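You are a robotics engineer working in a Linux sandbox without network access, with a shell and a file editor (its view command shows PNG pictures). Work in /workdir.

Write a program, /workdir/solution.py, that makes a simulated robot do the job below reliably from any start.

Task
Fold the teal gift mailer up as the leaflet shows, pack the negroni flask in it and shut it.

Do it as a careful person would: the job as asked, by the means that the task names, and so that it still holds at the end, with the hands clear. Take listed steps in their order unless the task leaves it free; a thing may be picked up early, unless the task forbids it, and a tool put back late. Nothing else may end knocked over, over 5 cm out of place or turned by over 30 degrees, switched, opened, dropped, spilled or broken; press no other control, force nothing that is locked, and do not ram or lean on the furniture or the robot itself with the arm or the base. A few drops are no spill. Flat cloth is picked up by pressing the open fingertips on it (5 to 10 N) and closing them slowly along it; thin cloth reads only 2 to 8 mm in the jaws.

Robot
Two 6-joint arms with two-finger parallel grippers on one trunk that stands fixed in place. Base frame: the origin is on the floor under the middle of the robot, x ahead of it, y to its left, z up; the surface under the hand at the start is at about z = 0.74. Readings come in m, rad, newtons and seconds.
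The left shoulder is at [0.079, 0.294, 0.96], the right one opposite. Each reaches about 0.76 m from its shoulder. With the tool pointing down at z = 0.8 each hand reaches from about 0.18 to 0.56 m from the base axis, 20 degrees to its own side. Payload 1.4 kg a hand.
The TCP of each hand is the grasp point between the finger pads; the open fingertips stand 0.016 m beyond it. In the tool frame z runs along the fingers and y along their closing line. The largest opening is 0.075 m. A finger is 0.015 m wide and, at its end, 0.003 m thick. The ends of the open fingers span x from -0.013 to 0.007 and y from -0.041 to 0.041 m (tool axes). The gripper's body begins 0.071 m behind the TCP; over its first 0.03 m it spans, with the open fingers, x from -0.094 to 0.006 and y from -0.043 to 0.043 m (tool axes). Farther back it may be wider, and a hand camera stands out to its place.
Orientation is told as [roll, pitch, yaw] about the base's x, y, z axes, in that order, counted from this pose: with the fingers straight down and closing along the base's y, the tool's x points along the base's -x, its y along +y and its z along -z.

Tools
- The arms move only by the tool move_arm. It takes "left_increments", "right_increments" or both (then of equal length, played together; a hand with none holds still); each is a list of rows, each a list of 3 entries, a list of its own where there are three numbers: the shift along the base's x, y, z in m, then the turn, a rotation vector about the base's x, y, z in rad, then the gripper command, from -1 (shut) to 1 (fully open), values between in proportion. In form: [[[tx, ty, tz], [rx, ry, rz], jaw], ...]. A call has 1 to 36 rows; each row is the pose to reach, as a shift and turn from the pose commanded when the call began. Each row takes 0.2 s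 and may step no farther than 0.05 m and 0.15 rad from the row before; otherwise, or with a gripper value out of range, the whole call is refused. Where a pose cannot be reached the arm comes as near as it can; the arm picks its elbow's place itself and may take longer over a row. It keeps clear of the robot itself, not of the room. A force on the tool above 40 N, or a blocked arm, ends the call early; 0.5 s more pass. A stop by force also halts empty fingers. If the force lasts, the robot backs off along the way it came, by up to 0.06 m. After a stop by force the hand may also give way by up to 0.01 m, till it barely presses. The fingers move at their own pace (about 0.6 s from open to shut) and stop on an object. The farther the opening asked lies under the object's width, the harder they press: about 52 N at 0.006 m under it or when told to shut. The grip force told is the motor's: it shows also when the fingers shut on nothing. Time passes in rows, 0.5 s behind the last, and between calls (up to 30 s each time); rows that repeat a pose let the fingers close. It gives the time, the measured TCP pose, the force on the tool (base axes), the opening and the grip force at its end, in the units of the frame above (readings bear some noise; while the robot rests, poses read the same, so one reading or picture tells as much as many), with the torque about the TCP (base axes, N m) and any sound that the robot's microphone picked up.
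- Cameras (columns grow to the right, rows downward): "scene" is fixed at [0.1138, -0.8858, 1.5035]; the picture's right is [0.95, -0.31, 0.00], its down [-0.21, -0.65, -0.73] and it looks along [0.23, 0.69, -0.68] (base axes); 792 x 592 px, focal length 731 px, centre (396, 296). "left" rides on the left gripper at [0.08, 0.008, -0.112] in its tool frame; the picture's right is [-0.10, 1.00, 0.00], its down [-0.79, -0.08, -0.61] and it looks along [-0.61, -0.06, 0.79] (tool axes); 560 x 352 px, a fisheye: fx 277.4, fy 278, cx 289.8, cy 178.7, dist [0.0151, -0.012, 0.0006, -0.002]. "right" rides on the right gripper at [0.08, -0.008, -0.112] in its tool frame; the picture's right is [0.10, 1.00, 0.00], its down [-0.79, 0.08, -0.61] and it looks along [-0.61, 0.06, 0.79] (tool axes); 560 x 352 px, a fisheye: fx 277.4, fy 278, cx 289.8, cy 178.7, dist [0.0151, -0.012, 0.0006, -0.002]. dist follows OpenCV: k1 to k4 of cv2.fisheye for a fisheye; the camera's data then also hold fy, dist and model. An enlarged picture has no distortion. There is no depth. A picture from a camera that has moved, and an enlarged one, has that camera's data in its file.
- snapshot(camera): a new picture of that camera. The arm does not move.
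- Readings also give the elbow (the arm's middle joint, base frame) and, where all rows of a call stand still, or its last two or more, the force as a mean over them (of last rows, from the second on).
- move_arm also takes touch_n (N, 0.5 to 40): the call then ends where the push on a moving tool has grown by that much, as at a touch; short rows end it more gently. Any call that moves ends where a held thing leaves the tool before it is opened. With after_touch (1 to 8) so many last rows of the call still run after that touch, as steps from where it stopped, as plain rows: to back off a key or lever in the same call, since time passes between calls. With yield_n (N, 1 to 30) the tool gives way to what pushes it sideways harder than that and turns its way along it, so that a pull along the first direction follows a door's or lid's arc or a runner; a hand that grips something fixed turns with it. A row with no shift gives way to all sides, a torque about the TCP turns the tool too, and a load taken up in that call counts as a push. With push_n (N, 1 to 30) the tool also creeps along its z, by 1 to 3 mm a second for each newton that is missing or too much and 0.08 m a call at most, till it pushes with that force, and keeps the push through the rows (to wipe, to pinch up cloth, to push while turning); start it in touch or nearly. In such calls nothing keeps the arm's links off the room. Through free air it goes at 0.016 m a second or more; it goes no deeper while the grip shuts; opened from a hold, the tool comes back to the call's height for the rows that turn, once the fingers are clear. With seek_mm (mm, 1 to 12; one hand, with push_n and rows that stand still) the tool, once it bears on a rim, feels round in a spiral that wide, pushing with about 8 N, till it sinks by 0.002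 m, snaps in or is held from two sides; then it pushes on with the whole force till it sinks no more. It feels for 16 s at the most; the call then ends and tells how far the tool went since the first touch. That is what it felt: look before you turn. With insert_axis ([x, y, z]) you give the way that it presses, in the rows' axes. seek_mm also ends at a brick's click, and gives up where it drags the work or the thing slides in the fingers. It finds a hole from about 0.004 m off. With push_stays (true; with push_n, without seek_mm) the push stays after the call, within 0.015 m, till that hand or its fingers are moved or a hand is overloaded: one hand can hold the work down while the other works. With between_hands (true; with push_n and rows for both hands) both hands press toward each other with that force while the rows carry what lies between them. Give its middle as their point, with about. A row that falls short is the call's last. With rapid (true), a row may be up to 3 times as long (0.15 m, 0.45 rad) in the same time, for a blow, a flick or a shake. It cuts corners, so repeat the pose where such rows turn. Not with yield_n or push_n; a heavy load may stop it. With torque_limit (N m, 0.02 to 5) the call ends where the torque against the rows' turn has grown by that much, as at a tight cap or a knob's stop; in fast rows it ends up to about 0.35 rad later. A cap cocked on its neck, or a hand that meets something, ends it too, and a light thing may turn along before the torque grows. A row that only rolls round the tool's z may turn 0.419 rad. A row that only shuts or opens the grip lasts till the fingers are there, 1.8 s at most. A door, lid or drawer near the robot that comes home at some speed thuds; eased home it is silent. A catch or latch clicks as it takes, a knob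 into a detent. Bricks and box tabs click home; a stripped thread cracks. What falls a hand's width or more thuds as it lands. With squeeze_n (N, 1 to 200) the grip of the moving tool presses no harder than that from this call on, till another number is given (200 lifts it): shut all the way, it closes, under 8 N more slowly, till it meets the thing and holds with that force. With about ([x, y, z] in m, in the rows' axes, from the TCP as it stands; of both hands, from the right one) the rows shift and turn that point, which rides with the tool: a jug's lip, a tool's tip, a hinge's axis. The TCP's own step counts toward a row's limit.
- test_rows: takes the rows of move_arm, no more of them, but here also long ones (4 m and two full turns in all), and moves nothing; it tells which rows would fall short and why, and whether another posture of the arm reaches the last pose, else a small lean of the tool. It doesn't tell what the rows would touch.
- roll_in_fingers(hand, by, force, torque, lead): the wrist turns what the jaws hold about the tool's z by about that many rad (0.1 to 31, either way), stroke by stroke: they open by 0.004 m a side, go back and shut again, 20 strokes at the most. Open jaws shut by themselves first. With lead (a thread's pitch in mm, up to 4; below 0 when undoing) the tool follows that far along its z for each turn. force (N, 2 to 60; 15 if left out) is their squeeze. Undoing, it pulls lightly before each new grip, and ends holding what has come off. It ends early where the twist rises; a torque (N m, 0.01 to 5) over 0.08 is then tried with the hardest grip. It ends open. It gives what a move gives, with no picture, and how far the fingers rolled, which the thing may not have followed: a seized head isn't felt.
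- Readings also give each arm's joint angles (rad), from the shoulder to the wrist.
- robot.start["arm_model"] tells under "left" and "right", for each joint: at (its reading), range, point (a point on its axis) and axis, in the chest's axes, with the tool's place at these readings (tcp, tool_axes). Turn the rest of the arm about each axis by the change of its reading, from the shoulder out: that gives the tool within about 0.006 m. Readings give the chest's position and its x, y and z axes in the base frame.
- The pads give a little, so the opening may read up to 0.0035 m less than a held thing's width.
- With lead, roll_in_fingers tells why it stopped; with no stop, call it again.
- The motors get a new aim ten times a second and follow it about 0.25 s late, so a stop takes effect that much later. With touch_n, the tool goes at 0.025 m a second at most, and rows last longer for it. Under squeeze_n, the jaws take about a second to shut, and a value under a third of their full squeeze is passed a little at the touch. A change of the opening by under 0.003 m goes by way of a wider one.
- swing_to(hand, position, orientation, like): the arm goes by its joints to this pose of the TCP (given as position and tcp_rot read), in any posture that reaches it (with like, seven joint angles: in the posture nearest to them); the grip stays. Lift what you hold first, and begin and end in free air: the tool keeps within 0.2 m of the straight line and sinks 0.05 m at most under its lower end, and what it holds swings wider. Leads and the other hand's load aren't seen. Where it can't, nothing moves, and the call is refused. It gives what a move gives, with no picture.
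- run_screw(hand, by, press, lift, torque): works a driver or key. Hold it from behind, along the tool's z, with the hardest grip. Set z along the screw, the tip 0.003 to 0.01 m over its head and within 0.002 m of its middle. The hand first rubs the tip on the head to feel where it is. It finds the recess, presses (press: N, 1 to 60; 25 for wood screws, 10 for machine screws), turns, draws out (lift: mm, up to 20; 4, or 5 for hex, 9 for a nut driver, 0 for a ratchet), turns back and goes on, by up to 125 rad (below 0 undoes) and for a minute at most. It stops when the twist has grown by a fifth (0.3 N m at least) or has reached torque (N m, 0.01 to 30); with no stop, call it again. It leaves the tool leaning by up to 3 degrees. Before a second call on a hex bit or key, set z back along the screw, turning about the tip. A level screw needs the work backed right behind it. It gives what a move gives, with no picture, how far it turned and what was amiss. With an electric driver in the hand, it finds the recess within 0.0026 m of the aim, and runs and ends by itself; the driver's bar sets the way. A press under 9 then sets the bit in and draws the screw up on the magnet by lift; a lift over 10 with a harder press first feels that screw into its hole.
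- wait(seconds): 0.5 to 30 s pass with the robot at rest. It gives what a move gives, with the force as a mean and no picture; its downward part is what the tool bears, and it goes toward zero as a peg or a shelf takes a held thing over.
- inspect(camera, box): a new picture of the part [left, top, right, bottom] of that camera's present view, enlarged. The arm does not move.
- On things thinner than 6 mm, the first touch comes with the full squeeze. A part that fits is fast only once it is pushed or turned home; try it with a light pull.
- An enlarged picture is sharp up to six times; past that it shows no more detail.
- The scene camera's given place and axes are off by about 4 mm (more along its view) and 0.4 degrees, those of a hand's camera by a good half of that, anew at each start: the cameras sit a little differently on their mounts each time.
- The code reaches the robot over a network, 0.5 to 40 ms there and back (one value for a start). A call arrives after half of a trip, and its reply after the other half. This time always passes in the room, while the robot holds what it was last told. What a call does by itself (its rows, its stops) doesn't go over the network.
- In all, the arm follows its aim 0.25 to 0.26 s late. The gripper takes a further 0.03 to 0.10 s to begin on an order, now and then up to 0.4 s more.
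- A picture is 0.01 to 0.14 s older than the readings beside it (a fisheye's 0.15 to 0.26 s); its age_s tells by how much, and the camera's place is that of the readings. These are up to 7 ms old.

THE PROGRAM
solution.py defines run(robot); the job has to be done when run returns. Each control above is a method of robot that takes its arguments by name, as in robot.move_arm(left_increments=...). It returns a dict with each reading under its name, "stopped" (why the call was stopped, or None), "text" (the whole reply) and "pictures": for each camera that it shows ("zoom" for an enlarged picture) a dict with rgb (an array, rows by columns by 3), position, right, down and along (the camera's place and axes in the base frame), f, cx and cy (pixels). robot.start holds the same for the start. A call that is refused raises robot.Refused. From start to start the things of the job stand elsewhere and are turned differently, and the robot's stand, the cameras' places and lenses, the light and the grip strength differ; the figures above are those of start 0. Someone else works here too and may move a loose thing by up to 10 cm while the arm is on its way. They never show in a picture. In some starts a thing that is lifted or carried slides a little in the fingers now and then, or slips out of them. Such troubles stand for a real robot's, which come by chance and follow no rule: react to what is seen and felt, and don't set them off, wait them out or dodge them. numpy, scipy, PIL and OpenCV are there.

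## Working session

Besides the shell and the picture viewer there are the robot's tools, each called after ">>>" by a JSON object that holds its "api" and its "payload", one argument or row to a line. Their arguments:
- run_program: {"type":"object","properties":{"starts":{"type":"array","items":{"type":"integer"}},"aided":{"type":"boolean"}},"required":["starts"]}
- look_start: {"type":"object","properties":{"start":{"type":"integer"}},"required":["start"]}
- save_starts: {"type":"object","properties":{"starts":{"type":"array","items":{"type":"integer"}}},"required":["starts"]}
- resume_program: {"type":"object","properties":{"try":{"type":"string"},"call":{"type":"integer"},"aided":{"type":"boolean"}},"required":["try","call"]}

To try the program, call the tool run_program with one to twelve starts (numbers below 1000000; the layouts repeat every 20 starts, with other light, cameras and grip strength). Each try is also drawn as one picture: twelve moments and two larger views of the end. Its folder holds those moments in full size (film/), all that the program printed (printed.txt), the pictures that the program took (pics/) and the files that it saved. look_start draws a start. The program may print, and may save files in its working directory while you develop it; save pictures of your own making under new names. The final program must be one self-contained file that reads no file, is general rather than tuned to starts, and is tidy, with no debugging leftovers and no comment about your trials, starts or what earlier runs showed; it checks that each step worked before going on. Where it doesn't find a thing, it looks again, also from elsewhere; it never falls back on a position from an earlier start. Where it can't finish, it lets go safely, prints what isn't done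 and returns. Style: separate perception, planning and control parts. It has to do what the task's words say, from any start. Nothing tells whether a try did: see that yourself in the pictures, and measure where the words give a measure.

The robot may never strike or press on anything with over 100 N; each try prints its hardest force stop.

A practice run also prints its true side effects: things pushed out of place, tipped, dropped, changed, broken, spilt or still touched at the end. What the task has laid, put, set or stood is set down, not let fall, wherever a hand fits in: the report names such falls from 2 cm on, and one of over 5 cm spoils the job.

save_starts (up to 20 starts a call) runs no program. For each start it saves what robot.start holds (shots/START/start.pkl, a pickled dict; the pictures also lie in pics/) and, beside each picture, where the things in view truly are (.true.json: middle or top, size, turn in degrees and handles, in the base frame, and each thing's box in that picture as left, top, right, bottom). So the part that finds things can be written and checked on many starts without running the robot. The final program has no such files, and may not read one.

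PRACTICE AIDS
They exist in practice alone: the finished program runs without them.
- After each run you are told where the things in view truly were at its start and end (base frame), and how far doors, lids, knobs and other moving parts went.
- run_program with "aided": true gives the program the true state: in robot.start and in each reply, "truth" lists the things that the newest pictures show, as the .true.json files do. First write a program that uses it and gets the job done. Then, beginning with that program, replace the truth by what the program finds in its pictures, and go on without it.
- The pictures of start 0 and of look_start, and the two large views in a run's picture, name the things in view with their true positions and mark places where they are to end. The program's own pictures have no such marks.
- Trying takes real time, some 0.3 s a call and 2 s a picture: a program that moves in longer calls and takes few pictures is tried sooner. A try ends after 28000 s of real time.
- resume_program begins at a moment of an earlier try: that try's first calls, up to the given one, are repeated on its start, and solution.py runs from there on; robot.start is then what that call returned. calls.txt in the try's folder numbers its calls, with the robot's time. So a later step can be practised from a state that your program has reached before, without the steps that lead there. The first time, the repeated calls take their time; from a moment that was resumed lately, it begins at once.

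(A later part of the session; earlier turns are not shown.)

```bash
cd /workdir && wc -l src/*.py && cat build.sh && cat src/10_geom.py src/20_arm.py src/30_card.py
```

```text
    84 src/10_geom.py
   168 src/20_arm.py
   120 src/30_card.py
   157 src/40_see.py
   222 src/45_find.py
   337 src/50_plan.py
   188 src/60_ctl.py
   540 src/70_job.py
    31 src/base0.py
    64 src/card0.py
    39 src/dev.py
    31 src/e1.py
    34 src/e2.py
    22 src/e3.py
    18 src/e4.py
    20 src/e5.py
     2 src/e6.py
    10 src/e7.py
   169 src/p.py
    58 src/q.py
    29 src/x.py
    50 src/z.py
  2393 total
#!/bin/bash
# build.sh [-s run call] files...
cd /workdir; S=""
if [ "$1" = -s ]; then S=$(ls runs/$2*/state_$3.pkl); echo $S; shift 3; fi
cat src/[0-9]*.py src/dev.py "$@" > solution.py
[ -n "$S" ] && python3 -c "import base64,zlib;print('STATE=%r'%base64.b64encode(zlib.compress(open('$S','rb').read())).decode())" >> solution.py
python3 -m py_compile solution.py
import pickle
import re
import time

import cv2
import numpy as np
from scipy.spatial import ConvexHull
from scipy.spatial.transform import Rotation

# =============================================================================
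# Geometry
# =============================================================================

MM = 0.001
DEG = np.pi / 180
TABLE_Z = 0.74
LEFT, RIGHT = 1, -1
SIDES = (LEFT, RIGHT)
NAME = {LEFT: "left", RIGHT: "right"}
DOWN = np.diag([-1.0, 1.0, -1.0])


class Failed(Exception):
    """A step could not be done."""


def rotv(vector):
    return cv2.Rodrigues(np.asarray(vector, float))[0]


def logr(matrix):
    return Rotation.from_matrix(matrix).as_rotvec()


def pose(rotation, position):
    out = np.eye(4)
    out[:3, :3] = rotation
    out[:3, 3] = position
    return out


def shift(x, y, z):
    return pose(np.eye(3), (x, y, z))


def inv(frame):
    return pose(frame[:3, :3].T, -frame[:3, :3].T @ frame[:3, 3])


def apply(frame, points):
    return np.asarray(points) @ frame[:3, :3].T + frame[:3, 3]


def delta(six):
    return pose(rotv(six[3:]), six[:3])


def undelta(frame):
    return np.r_[frame[:3, 3], logr(frame[:3, :3])]


def gap(goal, now):
    """Shift and turn, in base axes, that lead from one pose to another."""
    return np.r_[goal[:3, 3] - now[:3, 3], logr(goal[:3, :3] @ now[:3, :3].T)]


def blend(a, b, part):
    step = gap(b, a) * part
    return pose(rotv(step[3:]) @ a[:3, :3], a[:3, 3] + step[:3])


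def on_table(place):
    """Frame of a thing that lies on the table at (x, y, yaw)."""
    return pose(rotv((0, 0, place[2])), (place[0], place[1], TABLE_Z))


def wrap(angle, period=2 * np.pi):
    return (angle + period / 2) % period - period / 2


def cross(a, b):
    return a[..., [1, 2, 0]] * b[..., [2, 0, 1]] - a[..., [2, 0, 1]] * b[..., [1, 2, 0]]


# =============================================================================
# Model of an arm and its hand
# =============================================================================

TIP = shift(0, 0, 0.016)
REAL_JOINTS = [0, 1, 3, 4, 5, 6]


class ArmModel:
    """Kinematics as read from the motors, and as corrected by the cameras.

    The correction holds: joint zeros (6), sag of the joints under gravity (6),
    seat of the arm (6) and seat of the hand's camera (6).
    """

    SPREAD = np.r_[[0.02, 0.03, 0.03, 0.05, 0.05, 0.05], [1e-5, 0.002, 0.003, 0.02, 0.02, 0.02],
                   [0.012] * 3, [0.025] * 3, [0.002] * 3, [0.004] * 3]

    def __init__(self, start, side):
        given = start["arm_model"][NAME[side]]
        chest = pose(np.array(start["chest axes"]).T, start["chest position"])
        self.side = side
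        self.rest = np.array(given["at"])[REAL_JOINTS]
        self.low, self.high = np.array(given["range"])[REAL_JOINTS].T
        self.points = apply(chest, given["point"])[REAL_JOINTS]
        axes = np.array(given["axis"])[REAL_JOINTS] @ chest[:3, :3].T
        self.axes = axes / np.linalg.norm(axes, axis=1)[:, None]
        self.tool = pose(rotv(logr(chest[:3, :3] @ np.array(given["tool_axes"]).T)),
                         apply(chest, given["tcp"]))
        self.mount = inv(read_pose(start, side)) @ camera_pose(start["pictures"][NAME[side]])
        self.correction = np.zeros(len(self.SPREAD))

    def chain(self, joints):
        """Read TCP pose, and each joint's axis and a point on it."""
        turn, offset = np.eye(3), np.zeros(3)
        axes, points = np.empty((6, 3)), np.empty((6, 3))
        for i, angle in enumerate(joints - self.rest):
            axes[i] = turn @ self.axes[i]
            points[i] = turn @ self.points[i] + offset
            turn = turn @ rotv(self.axes[i] * angle)
            offset = points[i] - turn @ self.points[i]
        return pose(turn, offset) @ self.tool, axes, points

    def read_tcp(self, joints):
        return self.chain(joints)[0]

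    def jacobian(self, joints):
        tcp, axes, points = self.chain(joints)
        return np.vstack([cross(axes, (tcp @ TIP)[:3, 3] - points).T, axes.T])

    def tip(self, joints, correction=None):
        """Where the end of the shut fingers truly is."""
        fix = self.correction if correction is None else correction
        tcp, axes, points = self.chain(joints)
        load = -10 * cross(axes, apply(tcp, (-0.044, 0, -0.13)) - points)[:, 2]
        seat = shift(*self.points[0])
        return (seat @ delta(fix[12:18]) @ inv(seat)
                @ self.read_tcp(joints + fix[:6] + fix[6:12] * load) @ TIP)

    def camera(self, joints, correction=None):
        fix = self.correction if correction is None else correction
        return self.tip(joints, fix) @ inv(TIP) @ self.mount @ delta(fix[18:])

    def solve(self, goal, seed=None, forward=None):
        """Joint angles that bring the fingertips to the goal, or None."""
        forward = forward or self.tip
        if seed is None:
            way = goal[:3, 3] - self.points[0]
            swing = -self.side * np.arctan2(way[1], way[0])
            yaw = np.arctan2(-goal[0, 1] - goal[1, 0], goal[1, 1] - goal[0, 0])
            seed = [swing, 0.6, 1.6, 0.9, np.pi / 2, wrap(swing + self.side * yaw)]
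        joints = np.array(seed, float)
        for _ in range(30):
            miss = gap(goal, forward(joints))
            if np.abs(miss).max() < 2e-5:
                return joints
            jac = self.jacobian(joints)
            step = jac.T @ np.linalg.solve(jac @ jac.T + 1e-5 * np.eye(6), miss)
            joints += step * min(1, 0.4 / np.abs(step).max())
        return None

    def room(self, joints):
        """Distance (rad) from the joints' ends and from a stretched elbow."""
        if joints is None:
            return -1.0
        return min((joints - self.low).min(), (self.high - joints).min(), joints[2] - 0.4)


def read_pose(reply, side):
    turn = Rotation.from_euler("xyz", reply[NAME[side] + "_tcp_rot"]).as_matrix()
    return pose(turn @ DOWN, reply[NAME[side] + "_position"])


def camera_pose(picture):
    axes = np.array([picture["right"], picture["down"], picture["along"]]).T
    return pose(rotv(logr(axes)), picture["position"])


class Solid:
    """A convex body, with points spread along its edges."""

    def __init__(self, corners, spacing=0.004):
        self.corners = np.array(corners, float)
        hull = ConvexHull(self.corners)
        self.planes = np.unique(hull.equations.round(6), axis=0)
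        points = [self.corners]
        for face, neighbours in enumerate(hull.neighbors):
            for skip, other in enumerate(neighbours):
                if other > face and hull.equations[face, :3] @ hull.equations[other, :3] < 0.999:
                    a, b = self.corners[np.delete(hull.simplices[face], skip)]
                    points.append(np.linspace(a, b, int(np.linalg.norm(b - a) / spacing) + 2)[1:-1])
        self.points = np.vstack(points)
        self.middle = self.corners.mean(0)
        self.radius = np.linalg.norm(self.corners - self.middle, axis=1).max()

    def distance(self, points):
        return (points @ self.planes[:, :3].T + self.planes[:, 3]).max(1)

    def hides(self, eye, points, margin=0.0):
        """Which of the lines from the eye to the points pass through the body."""
        start = self.planes[:, :3] @ eye + self.planes[:, 3] - margin
        rate = (points - eye) @ self.planes[:, :3].T + 1e-12
        at = -start / rate
        return np.where(rate < 0, at, 0).max(1) < np.where(rate > 0, at, 1).min(1)


def loft(*sections, spacing=0.004):
    """Solid through rectangles (z, x0, x1, y0, y1), given in mm."""
    return Solid([np.array([x, y, z]) * MM for z, x0, x1, y0, y1 in sections
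                  for x in (x0, x1) for y in (y0, y1)], spacing)


FINGER_SECTIONS = [(0, -7, 6, 0, 3), (-25, -26, 7, 0, 6.5), (-58, -50, 8, 1.5, 15),
                   (-75, -94, 8, 2.5, 20), (-85, -94, 8, 3, 21)]
FINGER = {s: [loft(*[(z, x0, x1, s * y0, s * y1) for z, x0, x1, y0, y1 in pair])
              for pair in zip(FINGER_SECTIONS, FINGER_SECTIONS[1:])] for s in SIDES}
HAND_BODY = {
    "rail": loft((-85, -98, 12, -50, 50), (-112, -98, 12, -50, 50), spacing=0.008),
    "motor": loft((-112, -90, -14, -30, 30), (-220, -76, -12, -32, 32), spacing=0.008),
    "camera": loft((-113, 64, 100, -21, 21), (-150, 64, 100, -21, 21), spacing=0.008),
    "bracket": loft((-125, -14, 70, -12, 12), (-150, -14, 70, -12, 12), spacing=0.008)}
FULL_OPENING = 0.075


def hand_solids(tip, opening):
    """The parts of a hand: name -> (solid, frame)."""
    parts = {name: (solid, tip) for name, solid in HAND_BODY.items()}
    for s in SIDES:
        for i, solid in enumerate(FINGER[s]):
            parts["finger", s, i] = (solid, tip @ shift(0, s * opening / 2, 0))
    return parts


def clearances(these, those, within=0.02):
    """Distances of the pairs of parts that are near each other."""
    found = {}
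    for name, (a, at_a) in these.items():
        middle, back = apply(at_a, a.middle), inv(at_a)
        for other, (b, at_b) in those.items():
            if np.linalg.norm(middle - apply(at_b, b.middle)) < a.radius + b.radius + within:
                b_in_a = back @ at_b
                distance = min(a.distance(apply(b_in_a, b.points)).min(),
                               b.distance(apply(inv(b_in_a), a.points)).min())
                if distance < within:
                    found[name, other] = distance
    return found


# =============================================================================
# Model of the mailer and the flask
#
# The mailer's frame lies under the middle of its floor: u toward the lid, v to the left.
# =============================================================================

THICK = 0.0026
FLASK_WIDTH, FLASK_HEIGHT = 0.057, 0.027
FLASK_FOOT, FLASK_CAP = -0.048, 0.077


class Panel:
    """A stiff piece of the blank; outline and hinge are in mm, as it lies flat."""

    def __init__(self, parent, hinge, axis, outline):
        self.parent = parent
        self.hinge = np.r_[np.array(hinge) * MM, THICK / 2]
        self.axis = np.r_[axis, 0.0]
        if cv2.contourArea(np.float32(outline), True) < 0:
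            outline = outline[::-1]
        self.outline = np.array(outline) * MM
        self.solid = Solid([(u, v, z) for u, v in self.outline for z in (0, THICK)])
        border, edge, out = [], [], []
        for a, b in zip(self.outline, np.roll(self.outline, -1, 0)):
            length = np.linalg.norm(b - a)
            border += [np.r_[point, THICK / 2] for point in np.linspace(a, b, int(length / 0.03) + 2)[:-1]]
            if length > 0.006 and max(abs(a[1]), abs(b[1])) < 0.211:
                count = int(length / 0.004)
                edge += [np.r_[a + (i + 0.5) / count * (b - a), 0] for i in range(count)]
                out += [np.r_[b[1] - a[1], a[0] - b[0], 0] / length] * count
        self.border, self.edge, self.out = np.array(border), np.array(edge), np.array(out)
        self.cut = np.ones(len(edge), bool)

    def borders_on(self, other, within):
        """Which points of the edge have the other panel just beyond them in the flat blank."""
        return np.array([cv2.pointPolygonTest(np.float32(other.outline / MM), tuple(point[:2] / MM), False) >= 0
                         for point in self.edge + within * self.out])


def make_panels():
    def mirrored(half):
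        return half + [(u, -v) for u, v in half[::-1]]

    panels = {
        "floor": Panel(None, (0, 0), (1, 0), mirrored([(-54, 93.2), (54, 93.2)])),
        "front": Panel("floor", (-54, 0), (0, 1), mirrored(
            [(-99, 0.1), (-100.4, 5.2), (-104.2, 9.1), (-109.6, 10.5), (-109.6, 90.8), (-54, 90.8)])),
        "back": Panel("floor", (54, 0), (0, -1), mirrored([(54, 90.8), (109, 90.8)])),
        "lid": Panel("back", (109, 0), (0, -1), mirrored([(109, 83.3), (215, 83.3)])),
        "flap": Panel("lid", (213.5, 0), (0, -1), mirrored(
            [(213.5, 78.1), (244, 78.1), (251.3, 76), (258.3, 71.6), (262.6, 64.6), (264.7, 57)]))}
    ear = [(57.7, 90), (57.7, 137), (61.5, 141), (92, 141), (105.6, 117), (108, 90)]
    beside = [
        ("front ear", "front", 90, [(-u, v) for u, v in ear]),
        ("back ear", "back", 90, ear),
        ("wing", "lid", 82, [(113, 82), (114.3, 90), (117.7, 98), (125, 107.2), (138, 117.5),
                             (157.5, 129), (192.5, 129), (209.3, 82)]),
        ("outer", "floor", 93.2, [(-54.5, 93.2), (-55.8, 99), (-55.8, 149.8), (55.8, 149.8),
                                  (55.8, 99), (54.5, 93.2)]),
        ("top", "outer", 148.3, [(-51.8, 148.3), (-51.5, 155.2), (51.5, 155.2), (51.8, 148.3)]),
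        ("inner", "top", 155.2, [(-51.5, 155.2), (-48.7, 209.8), (-39, 209.8), (-37, 212.8),
                                 (-20, 212.8), (-18, 209.8), (18, 209.8), (20, 212.8), (37, 212.8),
                                 (39, 209.8), (48.7, 209.8), (51.5, 155.2)])]
    for s in SIDES:
        for name, parent, hinge, outline in beside:
            panels[name, s] = Panel(parent if parent in panels else (parent, s), (0, s * hinge),
                                    (s, 0), [(u, s * v) for u, v in outline])
    for panel in list(panels.values())[1:]:
        parent = panels[panel.parent]
        panel.cut &= ~panel.borders_on(parent, 0.002)
        parent.cut &= ~parent.borders_on(panel, 0.002)
    return panels


def lineage(name):
    return [name] + lineage(PANELS[name].parent) if name else []


def flat_rim():
    """Points round the flat blank, each with the way out of it."""
    free = {panel: ~np.any([panel.borders_on(other, 0.006) for other in PANELS.values()], 0)
            for panel in PANELS.values()}
    return (np.vstack([panel.edge[rim] for panel, rim in free.items()]) + (0, 0, THICK),
            np.vstack([panel.out[rim] for panel, rim in free.items()]))


PANELS = make_panels()
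ORDER = {name: i for i, name in enumerate(PANELS)}
CREASES = list(PANELS)[1:]
LINEAGE = {name: lineage(name) for name in PANELS}
RIM, RIM_OUT = flat_rim()


def panel_frames(folds, frame=np.eye(4)):
    """Where each panel lies when the creases are folded by these angles (degrees)."""
    frames = {}
    for name, panel in PANELS.items():
        turn = rotv(panel.axis * folds.get(name, 0.0) * DEG)
        frames[name] = frames.get(panel.parent, frame) @ pose(turn, panel.hinge - turn @ panel.hinge)
    return frames


class Mailer:
    """Where the mailer lies, and how far each crease is folded."""

    def __init__(self, place, folds=()):
        self.place = np.array(place, float)
        self.folds = {**dict.fromkeys(CREASES, 0.0), **dict(folds)}
        self.frame = on_table(self.place)

    def folded(self, folds):
        return Mailer(self.place, {**self.folds, **folds})

    def panel_frames(self):
        return panel_frames(self.folds, self.frame)

    def solids(self):
        return {name: (PANELS[name].solid, frame) for name, frame in self.panel_frames().items()}
```

```bash
cd /workdir && cat src/40_see.py src/45_find.py
```

```text
# =============================================================================
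# Perception
# =============================================================================

class View:
    """A picture with its lens; side is the hand that took it, or 0 for the scene camera."""

    def __init__(self, picture, side, joints=None):
        self.picture, self.side, self.joints = picture, side, joints
        self.rgb = np.asarray(picture["rgb"], np.float32)
        self.height, self.width = self.rgb.shape[:2]

    def project(self, points):
        """Pixels of points given in the camera's frame."""
        lens = self.picture
        if lens.get("model") == "fisheye":
            off = np.hypot(points[:, 0], points[:, 1]) + 1e-12
            angle = np.arctan2(off, points[:, 2])
            gain = angle * np.polyval(np.r_[lens["dist"][::-1], 1], np.minimum(angle, 1.4) ** 2) / off
        else:
            gain = 1 / np.maximum(points[:, 2], 1e-3)
        return np.c_[points[:, 0] * gain * lens["f"] + lens["cx"] - 0.5,
                     points[:, 1] * gain * lens.get("fy", lens["f"]) + lens["cy"] - 0.5]

    def shows(self, pixels, border=4):
        return ((pixels > border) & (pixels < np.array([self.width, self.height]) - 1 - border)).all(-1)

    def colours(self, pixels):
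        pixels = np.float32(pixels)
        return cv2.remap(self.rgb, pixels[..., 0], pixels[..., 1], cv2.INTER_LINEAR,
                         borderMode=cv2.BORDER_REPLICATE)

    def edge_normals(self, points, along, out):
        """Pixels of points on edges, and the unit ways across the edges."""
        pixels = self.project(points)
        tangent = self.project(points + 1e-4 * along) - pixels
        normals = np.c_[tangent[:, 1], -tangent[:, 0]] / (np.linalg.norm(tangent, axis=1)[:, None] + 1e-12)
        outward = ((self.project(points + 1e-4 * out) - pixels) * normals).sum(1)
        return pixels, normals * np.where(outward < 0, -1, 1)[:, None]


def tealness(rgb):
    return (rgb[..., 1] + rgb[..., 2]) / 2 - rgb[..., 0]


def is_teal(rgb):
    return (tealness(rgb) > 0.22 * rgb[..., 1] + 4) & (rgb[..., 1] > 0.85 * rgb[..., 2])


def peaks(strength, steps):
    """Index, place and height of the highest value in each row."""
    rows = np.arange(len(strength))
    best = strength.argmax(1).clip(1, len(steps) - 2)
    a, b, c = (strength[rows, best + i] for i in (-1, 0, 1))
    fine = (0.5 * (a - c) / np.minimum(a - 2 * b + c, -1e-6)).clip(-1, 1)
    return best, steps[best] + fine * (steps[1] - steps[0]), b


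def slopes(function, at, step=1e-6):
    """A vector function's value and its Jacobian."""
    value = function(at)
    return value, np.array([function(at + step * unit) - value for unit in np.eye(len(at))]).T / step


def fit_blank(view, blank, reaches=(30, 20, 10, 5, 3, 3)):
    """Fit the flat blank's frame, as the camera sees it, to the rim of the teal.

    Gives the frame and the information that the picture holds on it, or None.
    """
    for reach in reaches:
        turn = blank[:3, :3].T
        pixels, normals = view.edge_normals(apply(blank, RIM), RIM_OUT[:, [1, 0, 2]] * (-1, 1, 0) @ turn,
                                            RIM_OUT @ turn)
        steps = np.arange(-reach - 8, reach + 8.1, 0.5)
        strip = view.colours(pixels[:, None] + normals[:, None] * steps[:, None])
        teal, light = cv2.GaussianBlur(tealness(strip), (7, 1), 1.4), strip.mean(2)
        best, offset, height = peaks((np.roll(teal, 2, 1) - np.roll(teal, -2, 1))[:, 16:-16], steps[16:-16])
        found, rows = pixels + normals * offset[:, None], np.arange(len(RIM))
        good = (height > 12) & (light[rows, best + 32] > 0.7 * light[rows, best + 8]) & view.shows(found)
        if good.sum() < 50:
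            return None
        for turn in range(6):
            miss, jac = slopes(lambda x: ((view.project(apply(blank @ delta(x), RIM[good])) - found[good])
                                          * normals[good]).sum(1), np.zeros(6))
            weight = 1 / (1 + (miss / max(reach / 6 if turn > 1 else reach, 0.4)) ** 2)
            information = jac.T @ (jac * weight[:, None]) + np.diag([1e4] * 3 + [1e2] * 3)
            blank = blank @ delta(-np.linalg.solve(information, jac.T @ (weight * miss)))
    close = np.abs(miss) < 0.8
    return (blank, information) if close.sum() > 60 and close.mean() > 0.75 else None


class Calibration:
    """Finds where the arms and cameras truly are, from views of the flat blank."""

    SCENE_SPREAD = np.r_[0.004, 0.004, 0.008, [0.006] * 3]
    ARM_PLAY = np.r_[[0.0006] * 3, [0.0025] * 3]

    def __init__(self, arms, scene_picture):
        self.arms = arms
        self.scene_given = camera_pose(scene_picture)
        self.scene_correction = np.zeros(6)
        self.sightings = []
        self.places = []

    def camera(self, view):
        if view.side:
            return self.arms[view.side].camera(view.joints)
        return self.scene_given @ delta(self.scene_correction)

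    def new_place(self, place):
        """The views that follow show the blank at a place of its own."""
        self.places.append(np.array(place, float))

    def add(self, view, guess=None):
        fit = fit_blank(view, inv(self.camera(view)) @ on_table(self.places[-1] if guess is None else guess))
        if fit is None:
            return False
        blank, information = fit
        doubt = np.linalg.inv(information)
        if view.side:
            tcp = inv(blank) @ inv(self.arms[view.side].mount)
            carry = slopes(lambda x: undelta(tcp @ delta(x) @ inv(tcp)), np.zeros(6))[1] * self.ARM_PLAY
            doubt = doubt + carry @ carry.T
        self.sightings.append((view.side, view.joints, len(self.places) - 1, inv(blank),
                               np.linalg.cholesky(np.linalg.inv(doubt)).T))
        return True

    def solve(self):
        """Fit all to the sightings; gives how many of those of the last place agree."""
        size = len(ArmModel.SPREAD)
        slots = {LEFT: np.arange(size), RIGHT: size + np.arange(size), 0: 2 * size + np.arange(6)}
        state = np.concatenate([self.arms[LEFT].correction, self.arms[RIGHT].correction,
                                self.scene_correction, *self.places])
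        prior = np.r_[ArmModel.SPREAD, ArmModel.SPREAD, self.SCENE_SPREAD, [10.0] * 3 * len(self.places)] ** -2
        for turn in range(4):
            normal, pull, scores = np.diag(prior), prior * state, []
            for side, joints, place, seen, whiten in self.sightings:
                def misfit(x):
                    eye = self.arms[side].camera(joints, x[:-3]) if side else self.scene_given @ delta(x[:-3])
                    return whiten @ undelta(seen @ inv(eye) @ on_table(x[-3:]))

                used = np.r_[slots[side], 2 * size + 6 + 3 * place + np.arange(3)]
                miss, jac = slopes(misfit, state[used])
                weight = 1 / (1 + miss @ miss / 40) if turn else 1
                normal[np.ix_(used, used)] += weight * jac.T @ jac
                pull[used] += weight * jac.T @ miss
                scores.append(miss @ miss)
            state = state - np.linalg.solve(normal, pull)
        for side in SIDES:
            self.arms[side].correction = state[slots[side]]
        self.scene_correction = state[slots[0]]
        self.places = list(state[2 * size + 6:].reshape(-1, 3))
        self.scores = scores
        return sum(score < 60 for score, sighting in zip(scores, self.sightings)
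                   if sighting[2] == len(self.places) - 1)


class Sight:
    """A view together with its camera's true place and the parts that the hands hide."""

    def __init__(self, view, camera, hands=()):
        self.view, self.eye, self.to_camera = view, camera[:3, 3], inv(camera)
        hidden = np.zeros((view.height, view.width), np.uint8)
        for solid, frame in hands:
            points = apply(self.to_camera @ frame, solid.points)
            points = points[points[:, 2] > 0.02]
            if len(points) > 2:
                cv2.fillConvexPoly(hidden, cv2.convexHull(np.int32(view.project(points).clip(-2000, 2000))), 1)
        self.clear = cv2.dilate(hidden, np.ones((11, 11), np.uint8)) == 0
        smooth = cv2.GaussianBlur(view.rgb, (0, 0), 0.7)
        light = smooth.mean(2)
        bright = light > 0.25 * np.percentile(light[self.clear], 80)
        self.teal = np.float32(np.where(is_teal(smooth), 1, np.where(bright, -1, -0.3)) * self.clear)

    def pixels(self, points):
        return self.view.project(apply(self.to_camera, points))

    def sees(self, pixels):
        spot = np.int32(pixels.round()).clip(0, (self.view.width - 1, self.view.height - 1))
        return self.view.shows(pixels) & self.clear[spot[..., 1], spot[..., 0]]

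    def from_above(self, grid, frame):
        """Pixels of the points of a grid that lies in a frame's xy plane."""
        return np.float32(self.pixels(apply(frame, grid.points))).reshape(*grid.shape, 2)


class Grid:
    def __init__(self, x_range, y_range, step):
        self.corner, self.step = np.array([x_range[0], y_range[0]]), step
        x, y = np.meshgrid(np.arange(*x_range, step), np.arange(*y_range, step))
        self.shape, self.points = x.shape, np.c_[x.ravel(), y.ravel(), np.zeros(x.size)]

    def spot(self, cell):
        return self.corner + np.asarray(cell) * self.step


def find_blank(sights):
    """Rough place of the flat blank anywhere before the robot, or None."""
    grid = Grid((-0.05, 0.95), (-0.6, 0.65), 0.006)
    teal = sum(cv2.remap(np.maximum(sight.teal, -0.5), sight.from_above(grid, shift(0, 0, TABLE_Z)), None,
                         cv2.INTER_LINEAR) for sight in sights)
    best, place, half = 0.025 / grid.step ** 2, None, int(0.28 / grid.step)
    for yaw in np.arange(-180, 180, 4) * DEG:
        shape = np.zeros((2 * half + 1,) * 2, np.float32)
        for panel in PANELS.values():
            outline = panel.outline @ rotv((0, 0, yaw))[:2, :2].T / grid.step + half
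            cv2.fillPoly(shape, [np.int32(outline.round())], 1)
        _, score, _, cell = cv2.minMaxLoc(cv2.filter2D(teal, -1, shape, borderType=cv2.BORDER_CONSTANT))
        if score > best:
            best, place = score, np.r_[grid.spot(cell), yaw]
    return place


def find_flask(sight, ground=shift(0.42, 0.1, TABLE_Z), span=(0.32, 0.5)):
    """Frame under the middle of the flask's body, with x toward its cap; or None.

    The flask is sought lying on the xy plane of the frame `ground`, within the span.
    """
    grid = Grid((-span[0], span[0]), (-span[1], span[1]), 0.0015)
    pixels = sight.from_above(grid, ground @ shift(0, 0, FLASK_HEIGHT / 2))
    r, g, b = np.moveaxis(sight.view.colours(pixels) * sight.view.shows(pixels, 0)[..., None], 2, 0)
    red = (r > 1.8 * g + 8) & (g < 2.2 * b + 10)
    gold = grid.spot(np.argwhere((g > 1.7 * b + 6) & (r < 1.8 * g) & (r > 0.8 * g))[:, ::-1])
    count, labels = cv2.connectedComponents(cv2.dilate(np.uint8(red), np.ones((25, 25), np.uint8)))
    best, found = 0.0008 / grid.step ** 2, None
    for label in range(1, count):
        cells = np.float32(np.argwhere(red & (labels == label))[:, ::-1])
        middle, size, angle = cv2.minAreaRect(cells)
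        width, length = np.sort(size) * grid.step
        if len(cells) > best and 0.04 < width < 0.085 and 0.075 < length < 0.125:
            yaw = (angle + 90 * (size[1] > size[0])) * DEG
            along, across = ((gold - grid.spot(middle)) @ rotv((0, 0, yaw))[:2, :2]).T
            cap = (np.abs(np.abs(along) - 0.068) < 0.018) & (np.abs(across) < 0.025)
            vote = np.sign(along[cap]).sum()
            if abs(vote) > 25:
                best = len(cells)
                found = ground @ pose(rotv((0, 0, yaw + np.pi * (vote < 0))), np.r_[grid.spot(middle), 0])
    return found


class MailerFit:
    """Finds the place and the folds of the partly folded mailer in the hands' views."""

    def __init__(self, sights):
        self.sights = sights

    def coverage(self, mailer):
        """Teal pixels within the mailer's outline, less the others there."""
        frames = mailer.panel_frames()
        points = np.vstack([apply(frames[name], panel.border) for name, panel in PANELS.items()])
        ends = np.cumsum([len(panel.border) for panel in PANELS.values()])[:-1]
        total = 0.0
        for sight in self.sights:
            mask = np.zeros(sight.teal.shape, np.uint8)
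            for outline in np.split(np.int32(sight.pixels(points).clip(-2000, 2000) * 8), ends):
                cv2.fillPoly(mask, [outline], 1, shift=3)
            total += cv2.mean(sight.teal, mask)[0] * cv2.countNonZero(mask)
        return total

    def slide(self, mailer, steps):
        """Move the mailer over the table to where it covers the teal best."""
        best = self.coverage(mailer)
        for step in steps:
            for _ in range(8):
                before = best
                for move in np.vstack([np.eye(3), -np.eye(3)]) * step * (1, 1, 7):
                    trial = Mailer(mailer.place + move, mailer.folds)
                    score = self.coverage(trial)
                    if score > best:
                        best, mailer = score, trial
                if best == before:
                    break
        return best, mailer

    def edges(self, sight, mailer, names):
        """The points of these panels' edges at which the teal should be seen to end.

        Gives for each its panel, its place on it, its pixel and the way out of the teal.
        """
        frames, parts = mailer.panel_frames(), []
        for name in names:
            panel, frame = PANELS[name], frames[name]
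            eye = apply(inv(frame), sight.eye)
            local = panel.edge + (0, 0, THICK * (eye[2] > THICK / 2))
            ray = eye - local
            cut_shows = panel.cut & ((ray * panel.out).sum(1) > 0.3 * np.linalg.norm(ray, axis=1))
            faces = np.abs(ray[:, 2]) > 0.08 * np.linalg.norm(ray, axis=1)
            turn = frame[:3, :3].T
            parts.append((np.full(len(local), ORDER[name]), local, apply(frame, local), panel.out @ turn,
                          panel.out[:, [1, 0, 2]] * (-1, 1, 0) @ turn, cut_shows, faces))
        owner, local, points, out, along, cut_shows, usable = (np.concatenate(part) for part in zip(*parts))
        turn = sight.to_camera[:3, :3].T
        pixels, normals = sight.view.edge_normals(apply(sight.to_camera, points), along @ turn, out @ turn)
        aside = cross(along, points - sight.eye)
        aside *= (np.sign((aside * out).sum(1)) / (np.linalg.norm(aside, axis=1) + 1e-9))[:, None]
        beyond = sight.eye + 4 * (points + 0.0035 * aside - sight.eye)
        backed = np.zeros(len(points), bool)
        for name, panel in PANELS.items():
            back = inv(frames[name])
            eye, other = apply(back, sight.eye), owner != ORDER[name]
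            usable &= ~(other & panel.solid.hides(eye, apply(back, points), -0.0003))
            backed |= other & panel.solid.hides(eye, apply(back, beyond))
        usable &= sight.sees(pixels) & (cut_shows | ~backed)
        return owner[usable], local[usable], pixels[usable], normals[usable]

    @staticmethod
    def teal_ends(sight, pixels, normals, reach):
        """How far along each normal the teal ends, and whether it does so within reach."""
        if not len(pixels):
            return np.zeros(0), np.zeros(0, bool)
        steps = np.arange(-reach - 4, reach + 4.1, 0.5)
        strip = sum(sight.view.colours((pixels + k * normals[:, ::-1] * (1, -1))[:, None]
                                       + normals[:, None] * steps[:, None]) for k in (-1.5, 0, 1.5)) / 3
        strip = cv2.GaussianBlur(strip, (5, 1), 1.0)
        teal = tealness(strip)
        share = teal / (strip.mean(2) + 8)
        inside = np.roll(share, 4, 1)
        ends = (inside > 0.25) & (np.roll(share, -3, 1) < 0.6 * inside)
        drop = np.roll(teal, 2, 1) - np.roll(teal, -2, 1)
        _, offset, height = peaks((drop * cv2.dilate(np.uint8(ends), np.ones((1, 3))))[:, 8:-8], steps[8:-8])
        return offset, height > 4

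    def support(self, mailer, names):
        """Points of these panels' edges that the pictures bear out, less those that they don't."""
        total = 0.0
        for sight in self.sights:
            offset, found = self.teal_ends(sight, *self.edges(sight, mailer, names)[2:], 3)
            total += (found * (1.5 - np.abs(offset) / 4) - 0.4).sum()
        return total

    def scan(self, mailer, crease):
        """The mailer with this crease at the angle that suits the pictures best."""
        names = [name for name in PANELS if crease in LINEAGE[name]]
        return max((mailer.folded({crease: angle}) for angle in np.arange(-15.0, 115, 5)),
                   key=lambda trial: self.coverage(trial) / 60 + self.support(trial, names))

    def refine(self, mailer, reaches=(8, 5, 3, 3)):
        """Fit place and folds to the edges; also gives the share of the edges that agree."""
        start = np.r_[mailer.place, [mailer.folds[name] * DEG for name in CREASES]]
        state, prior = start, np.r_[0.02, 0.02, 0.2, [1.5 * DEG] * len(CREASES)] ** -2
        for reach in reaches:
            frames = np.array(list(mailer.panel_frames().values()))
            rows, misses, count = [], [], 1
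            for sight in self.sights:
                owner, local, pixels, normals = self.edges(sight, mailer, PANELS)
                offset, found = self.teal_ends(sight, pixels, normals, reach)
                points = np.einsum("nij,nj->ni", frames[owner, :3, :3], local) + frames[owner, :3, 3]
                rate = np.array([((sight.pixels(points + 1e-5 * way) - pixels) * normals).sum(1)
                                 for way in np.eye(3)]).T / 1e-5
                columns = [rate[:, 0], rate[:, 1], cross(points - frames[0, :3, 3], rate)[:, 2]]
                for name in CREASES:
                    frame, panel = frames[ORDER[name]], PANELS[name]
                    carried = np.array([name in LINEAGE[other] for other in PANELS])[owner]
                    columns.append(cross(points - apply(frame, panel.hinge), rate)
                                   @ (frame[:3, :3] @ panel.axis) * carried)
                rows.append(np.array(columns).T[found])
                misses.append(offset[found])
                count += len(found)
            jac, miss, step = np.vstack(rows), np.concatenate(misses), np.zeros(len(state))
            for scale in (reach, reach / 2, reach / 3, reach / 3):
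                weight = 0.5 / (1 + ((miss - jac @ step) / scale) ** 2)
                step = np.linalg.solve(jac.T @ (jac * weight[:, None]) + np.diag(prior),
                                       jac.T @ (weight * miss) - prior * (state - start))
            state = state + step
            mailer = Mailer(state[:3], dict(zip(CREASES, state[3:] / DEG)))
        return mailer, (np.abs(miss - jac @ step) < 1.5).sum() / count

    def find(self, guesses, doubtful):
        """The best of the guesses, fitted; the doubtful creases may stand at any angle."""
        mailer = max((self.slide(guess, (0.016, 0.008, 0.004, 0.002)) for guess in guesses),
                     key=lambda result: result[0])[1]
        mailer, agreement = self.refine(mailer)
        for _ in range(2 * bool(doubtful)):
            for crease in doubtful:
                mailer = self.scan(mailer, crease)
            mailer, agreement = self.refine(mailer)
        return mailer, agreement
```

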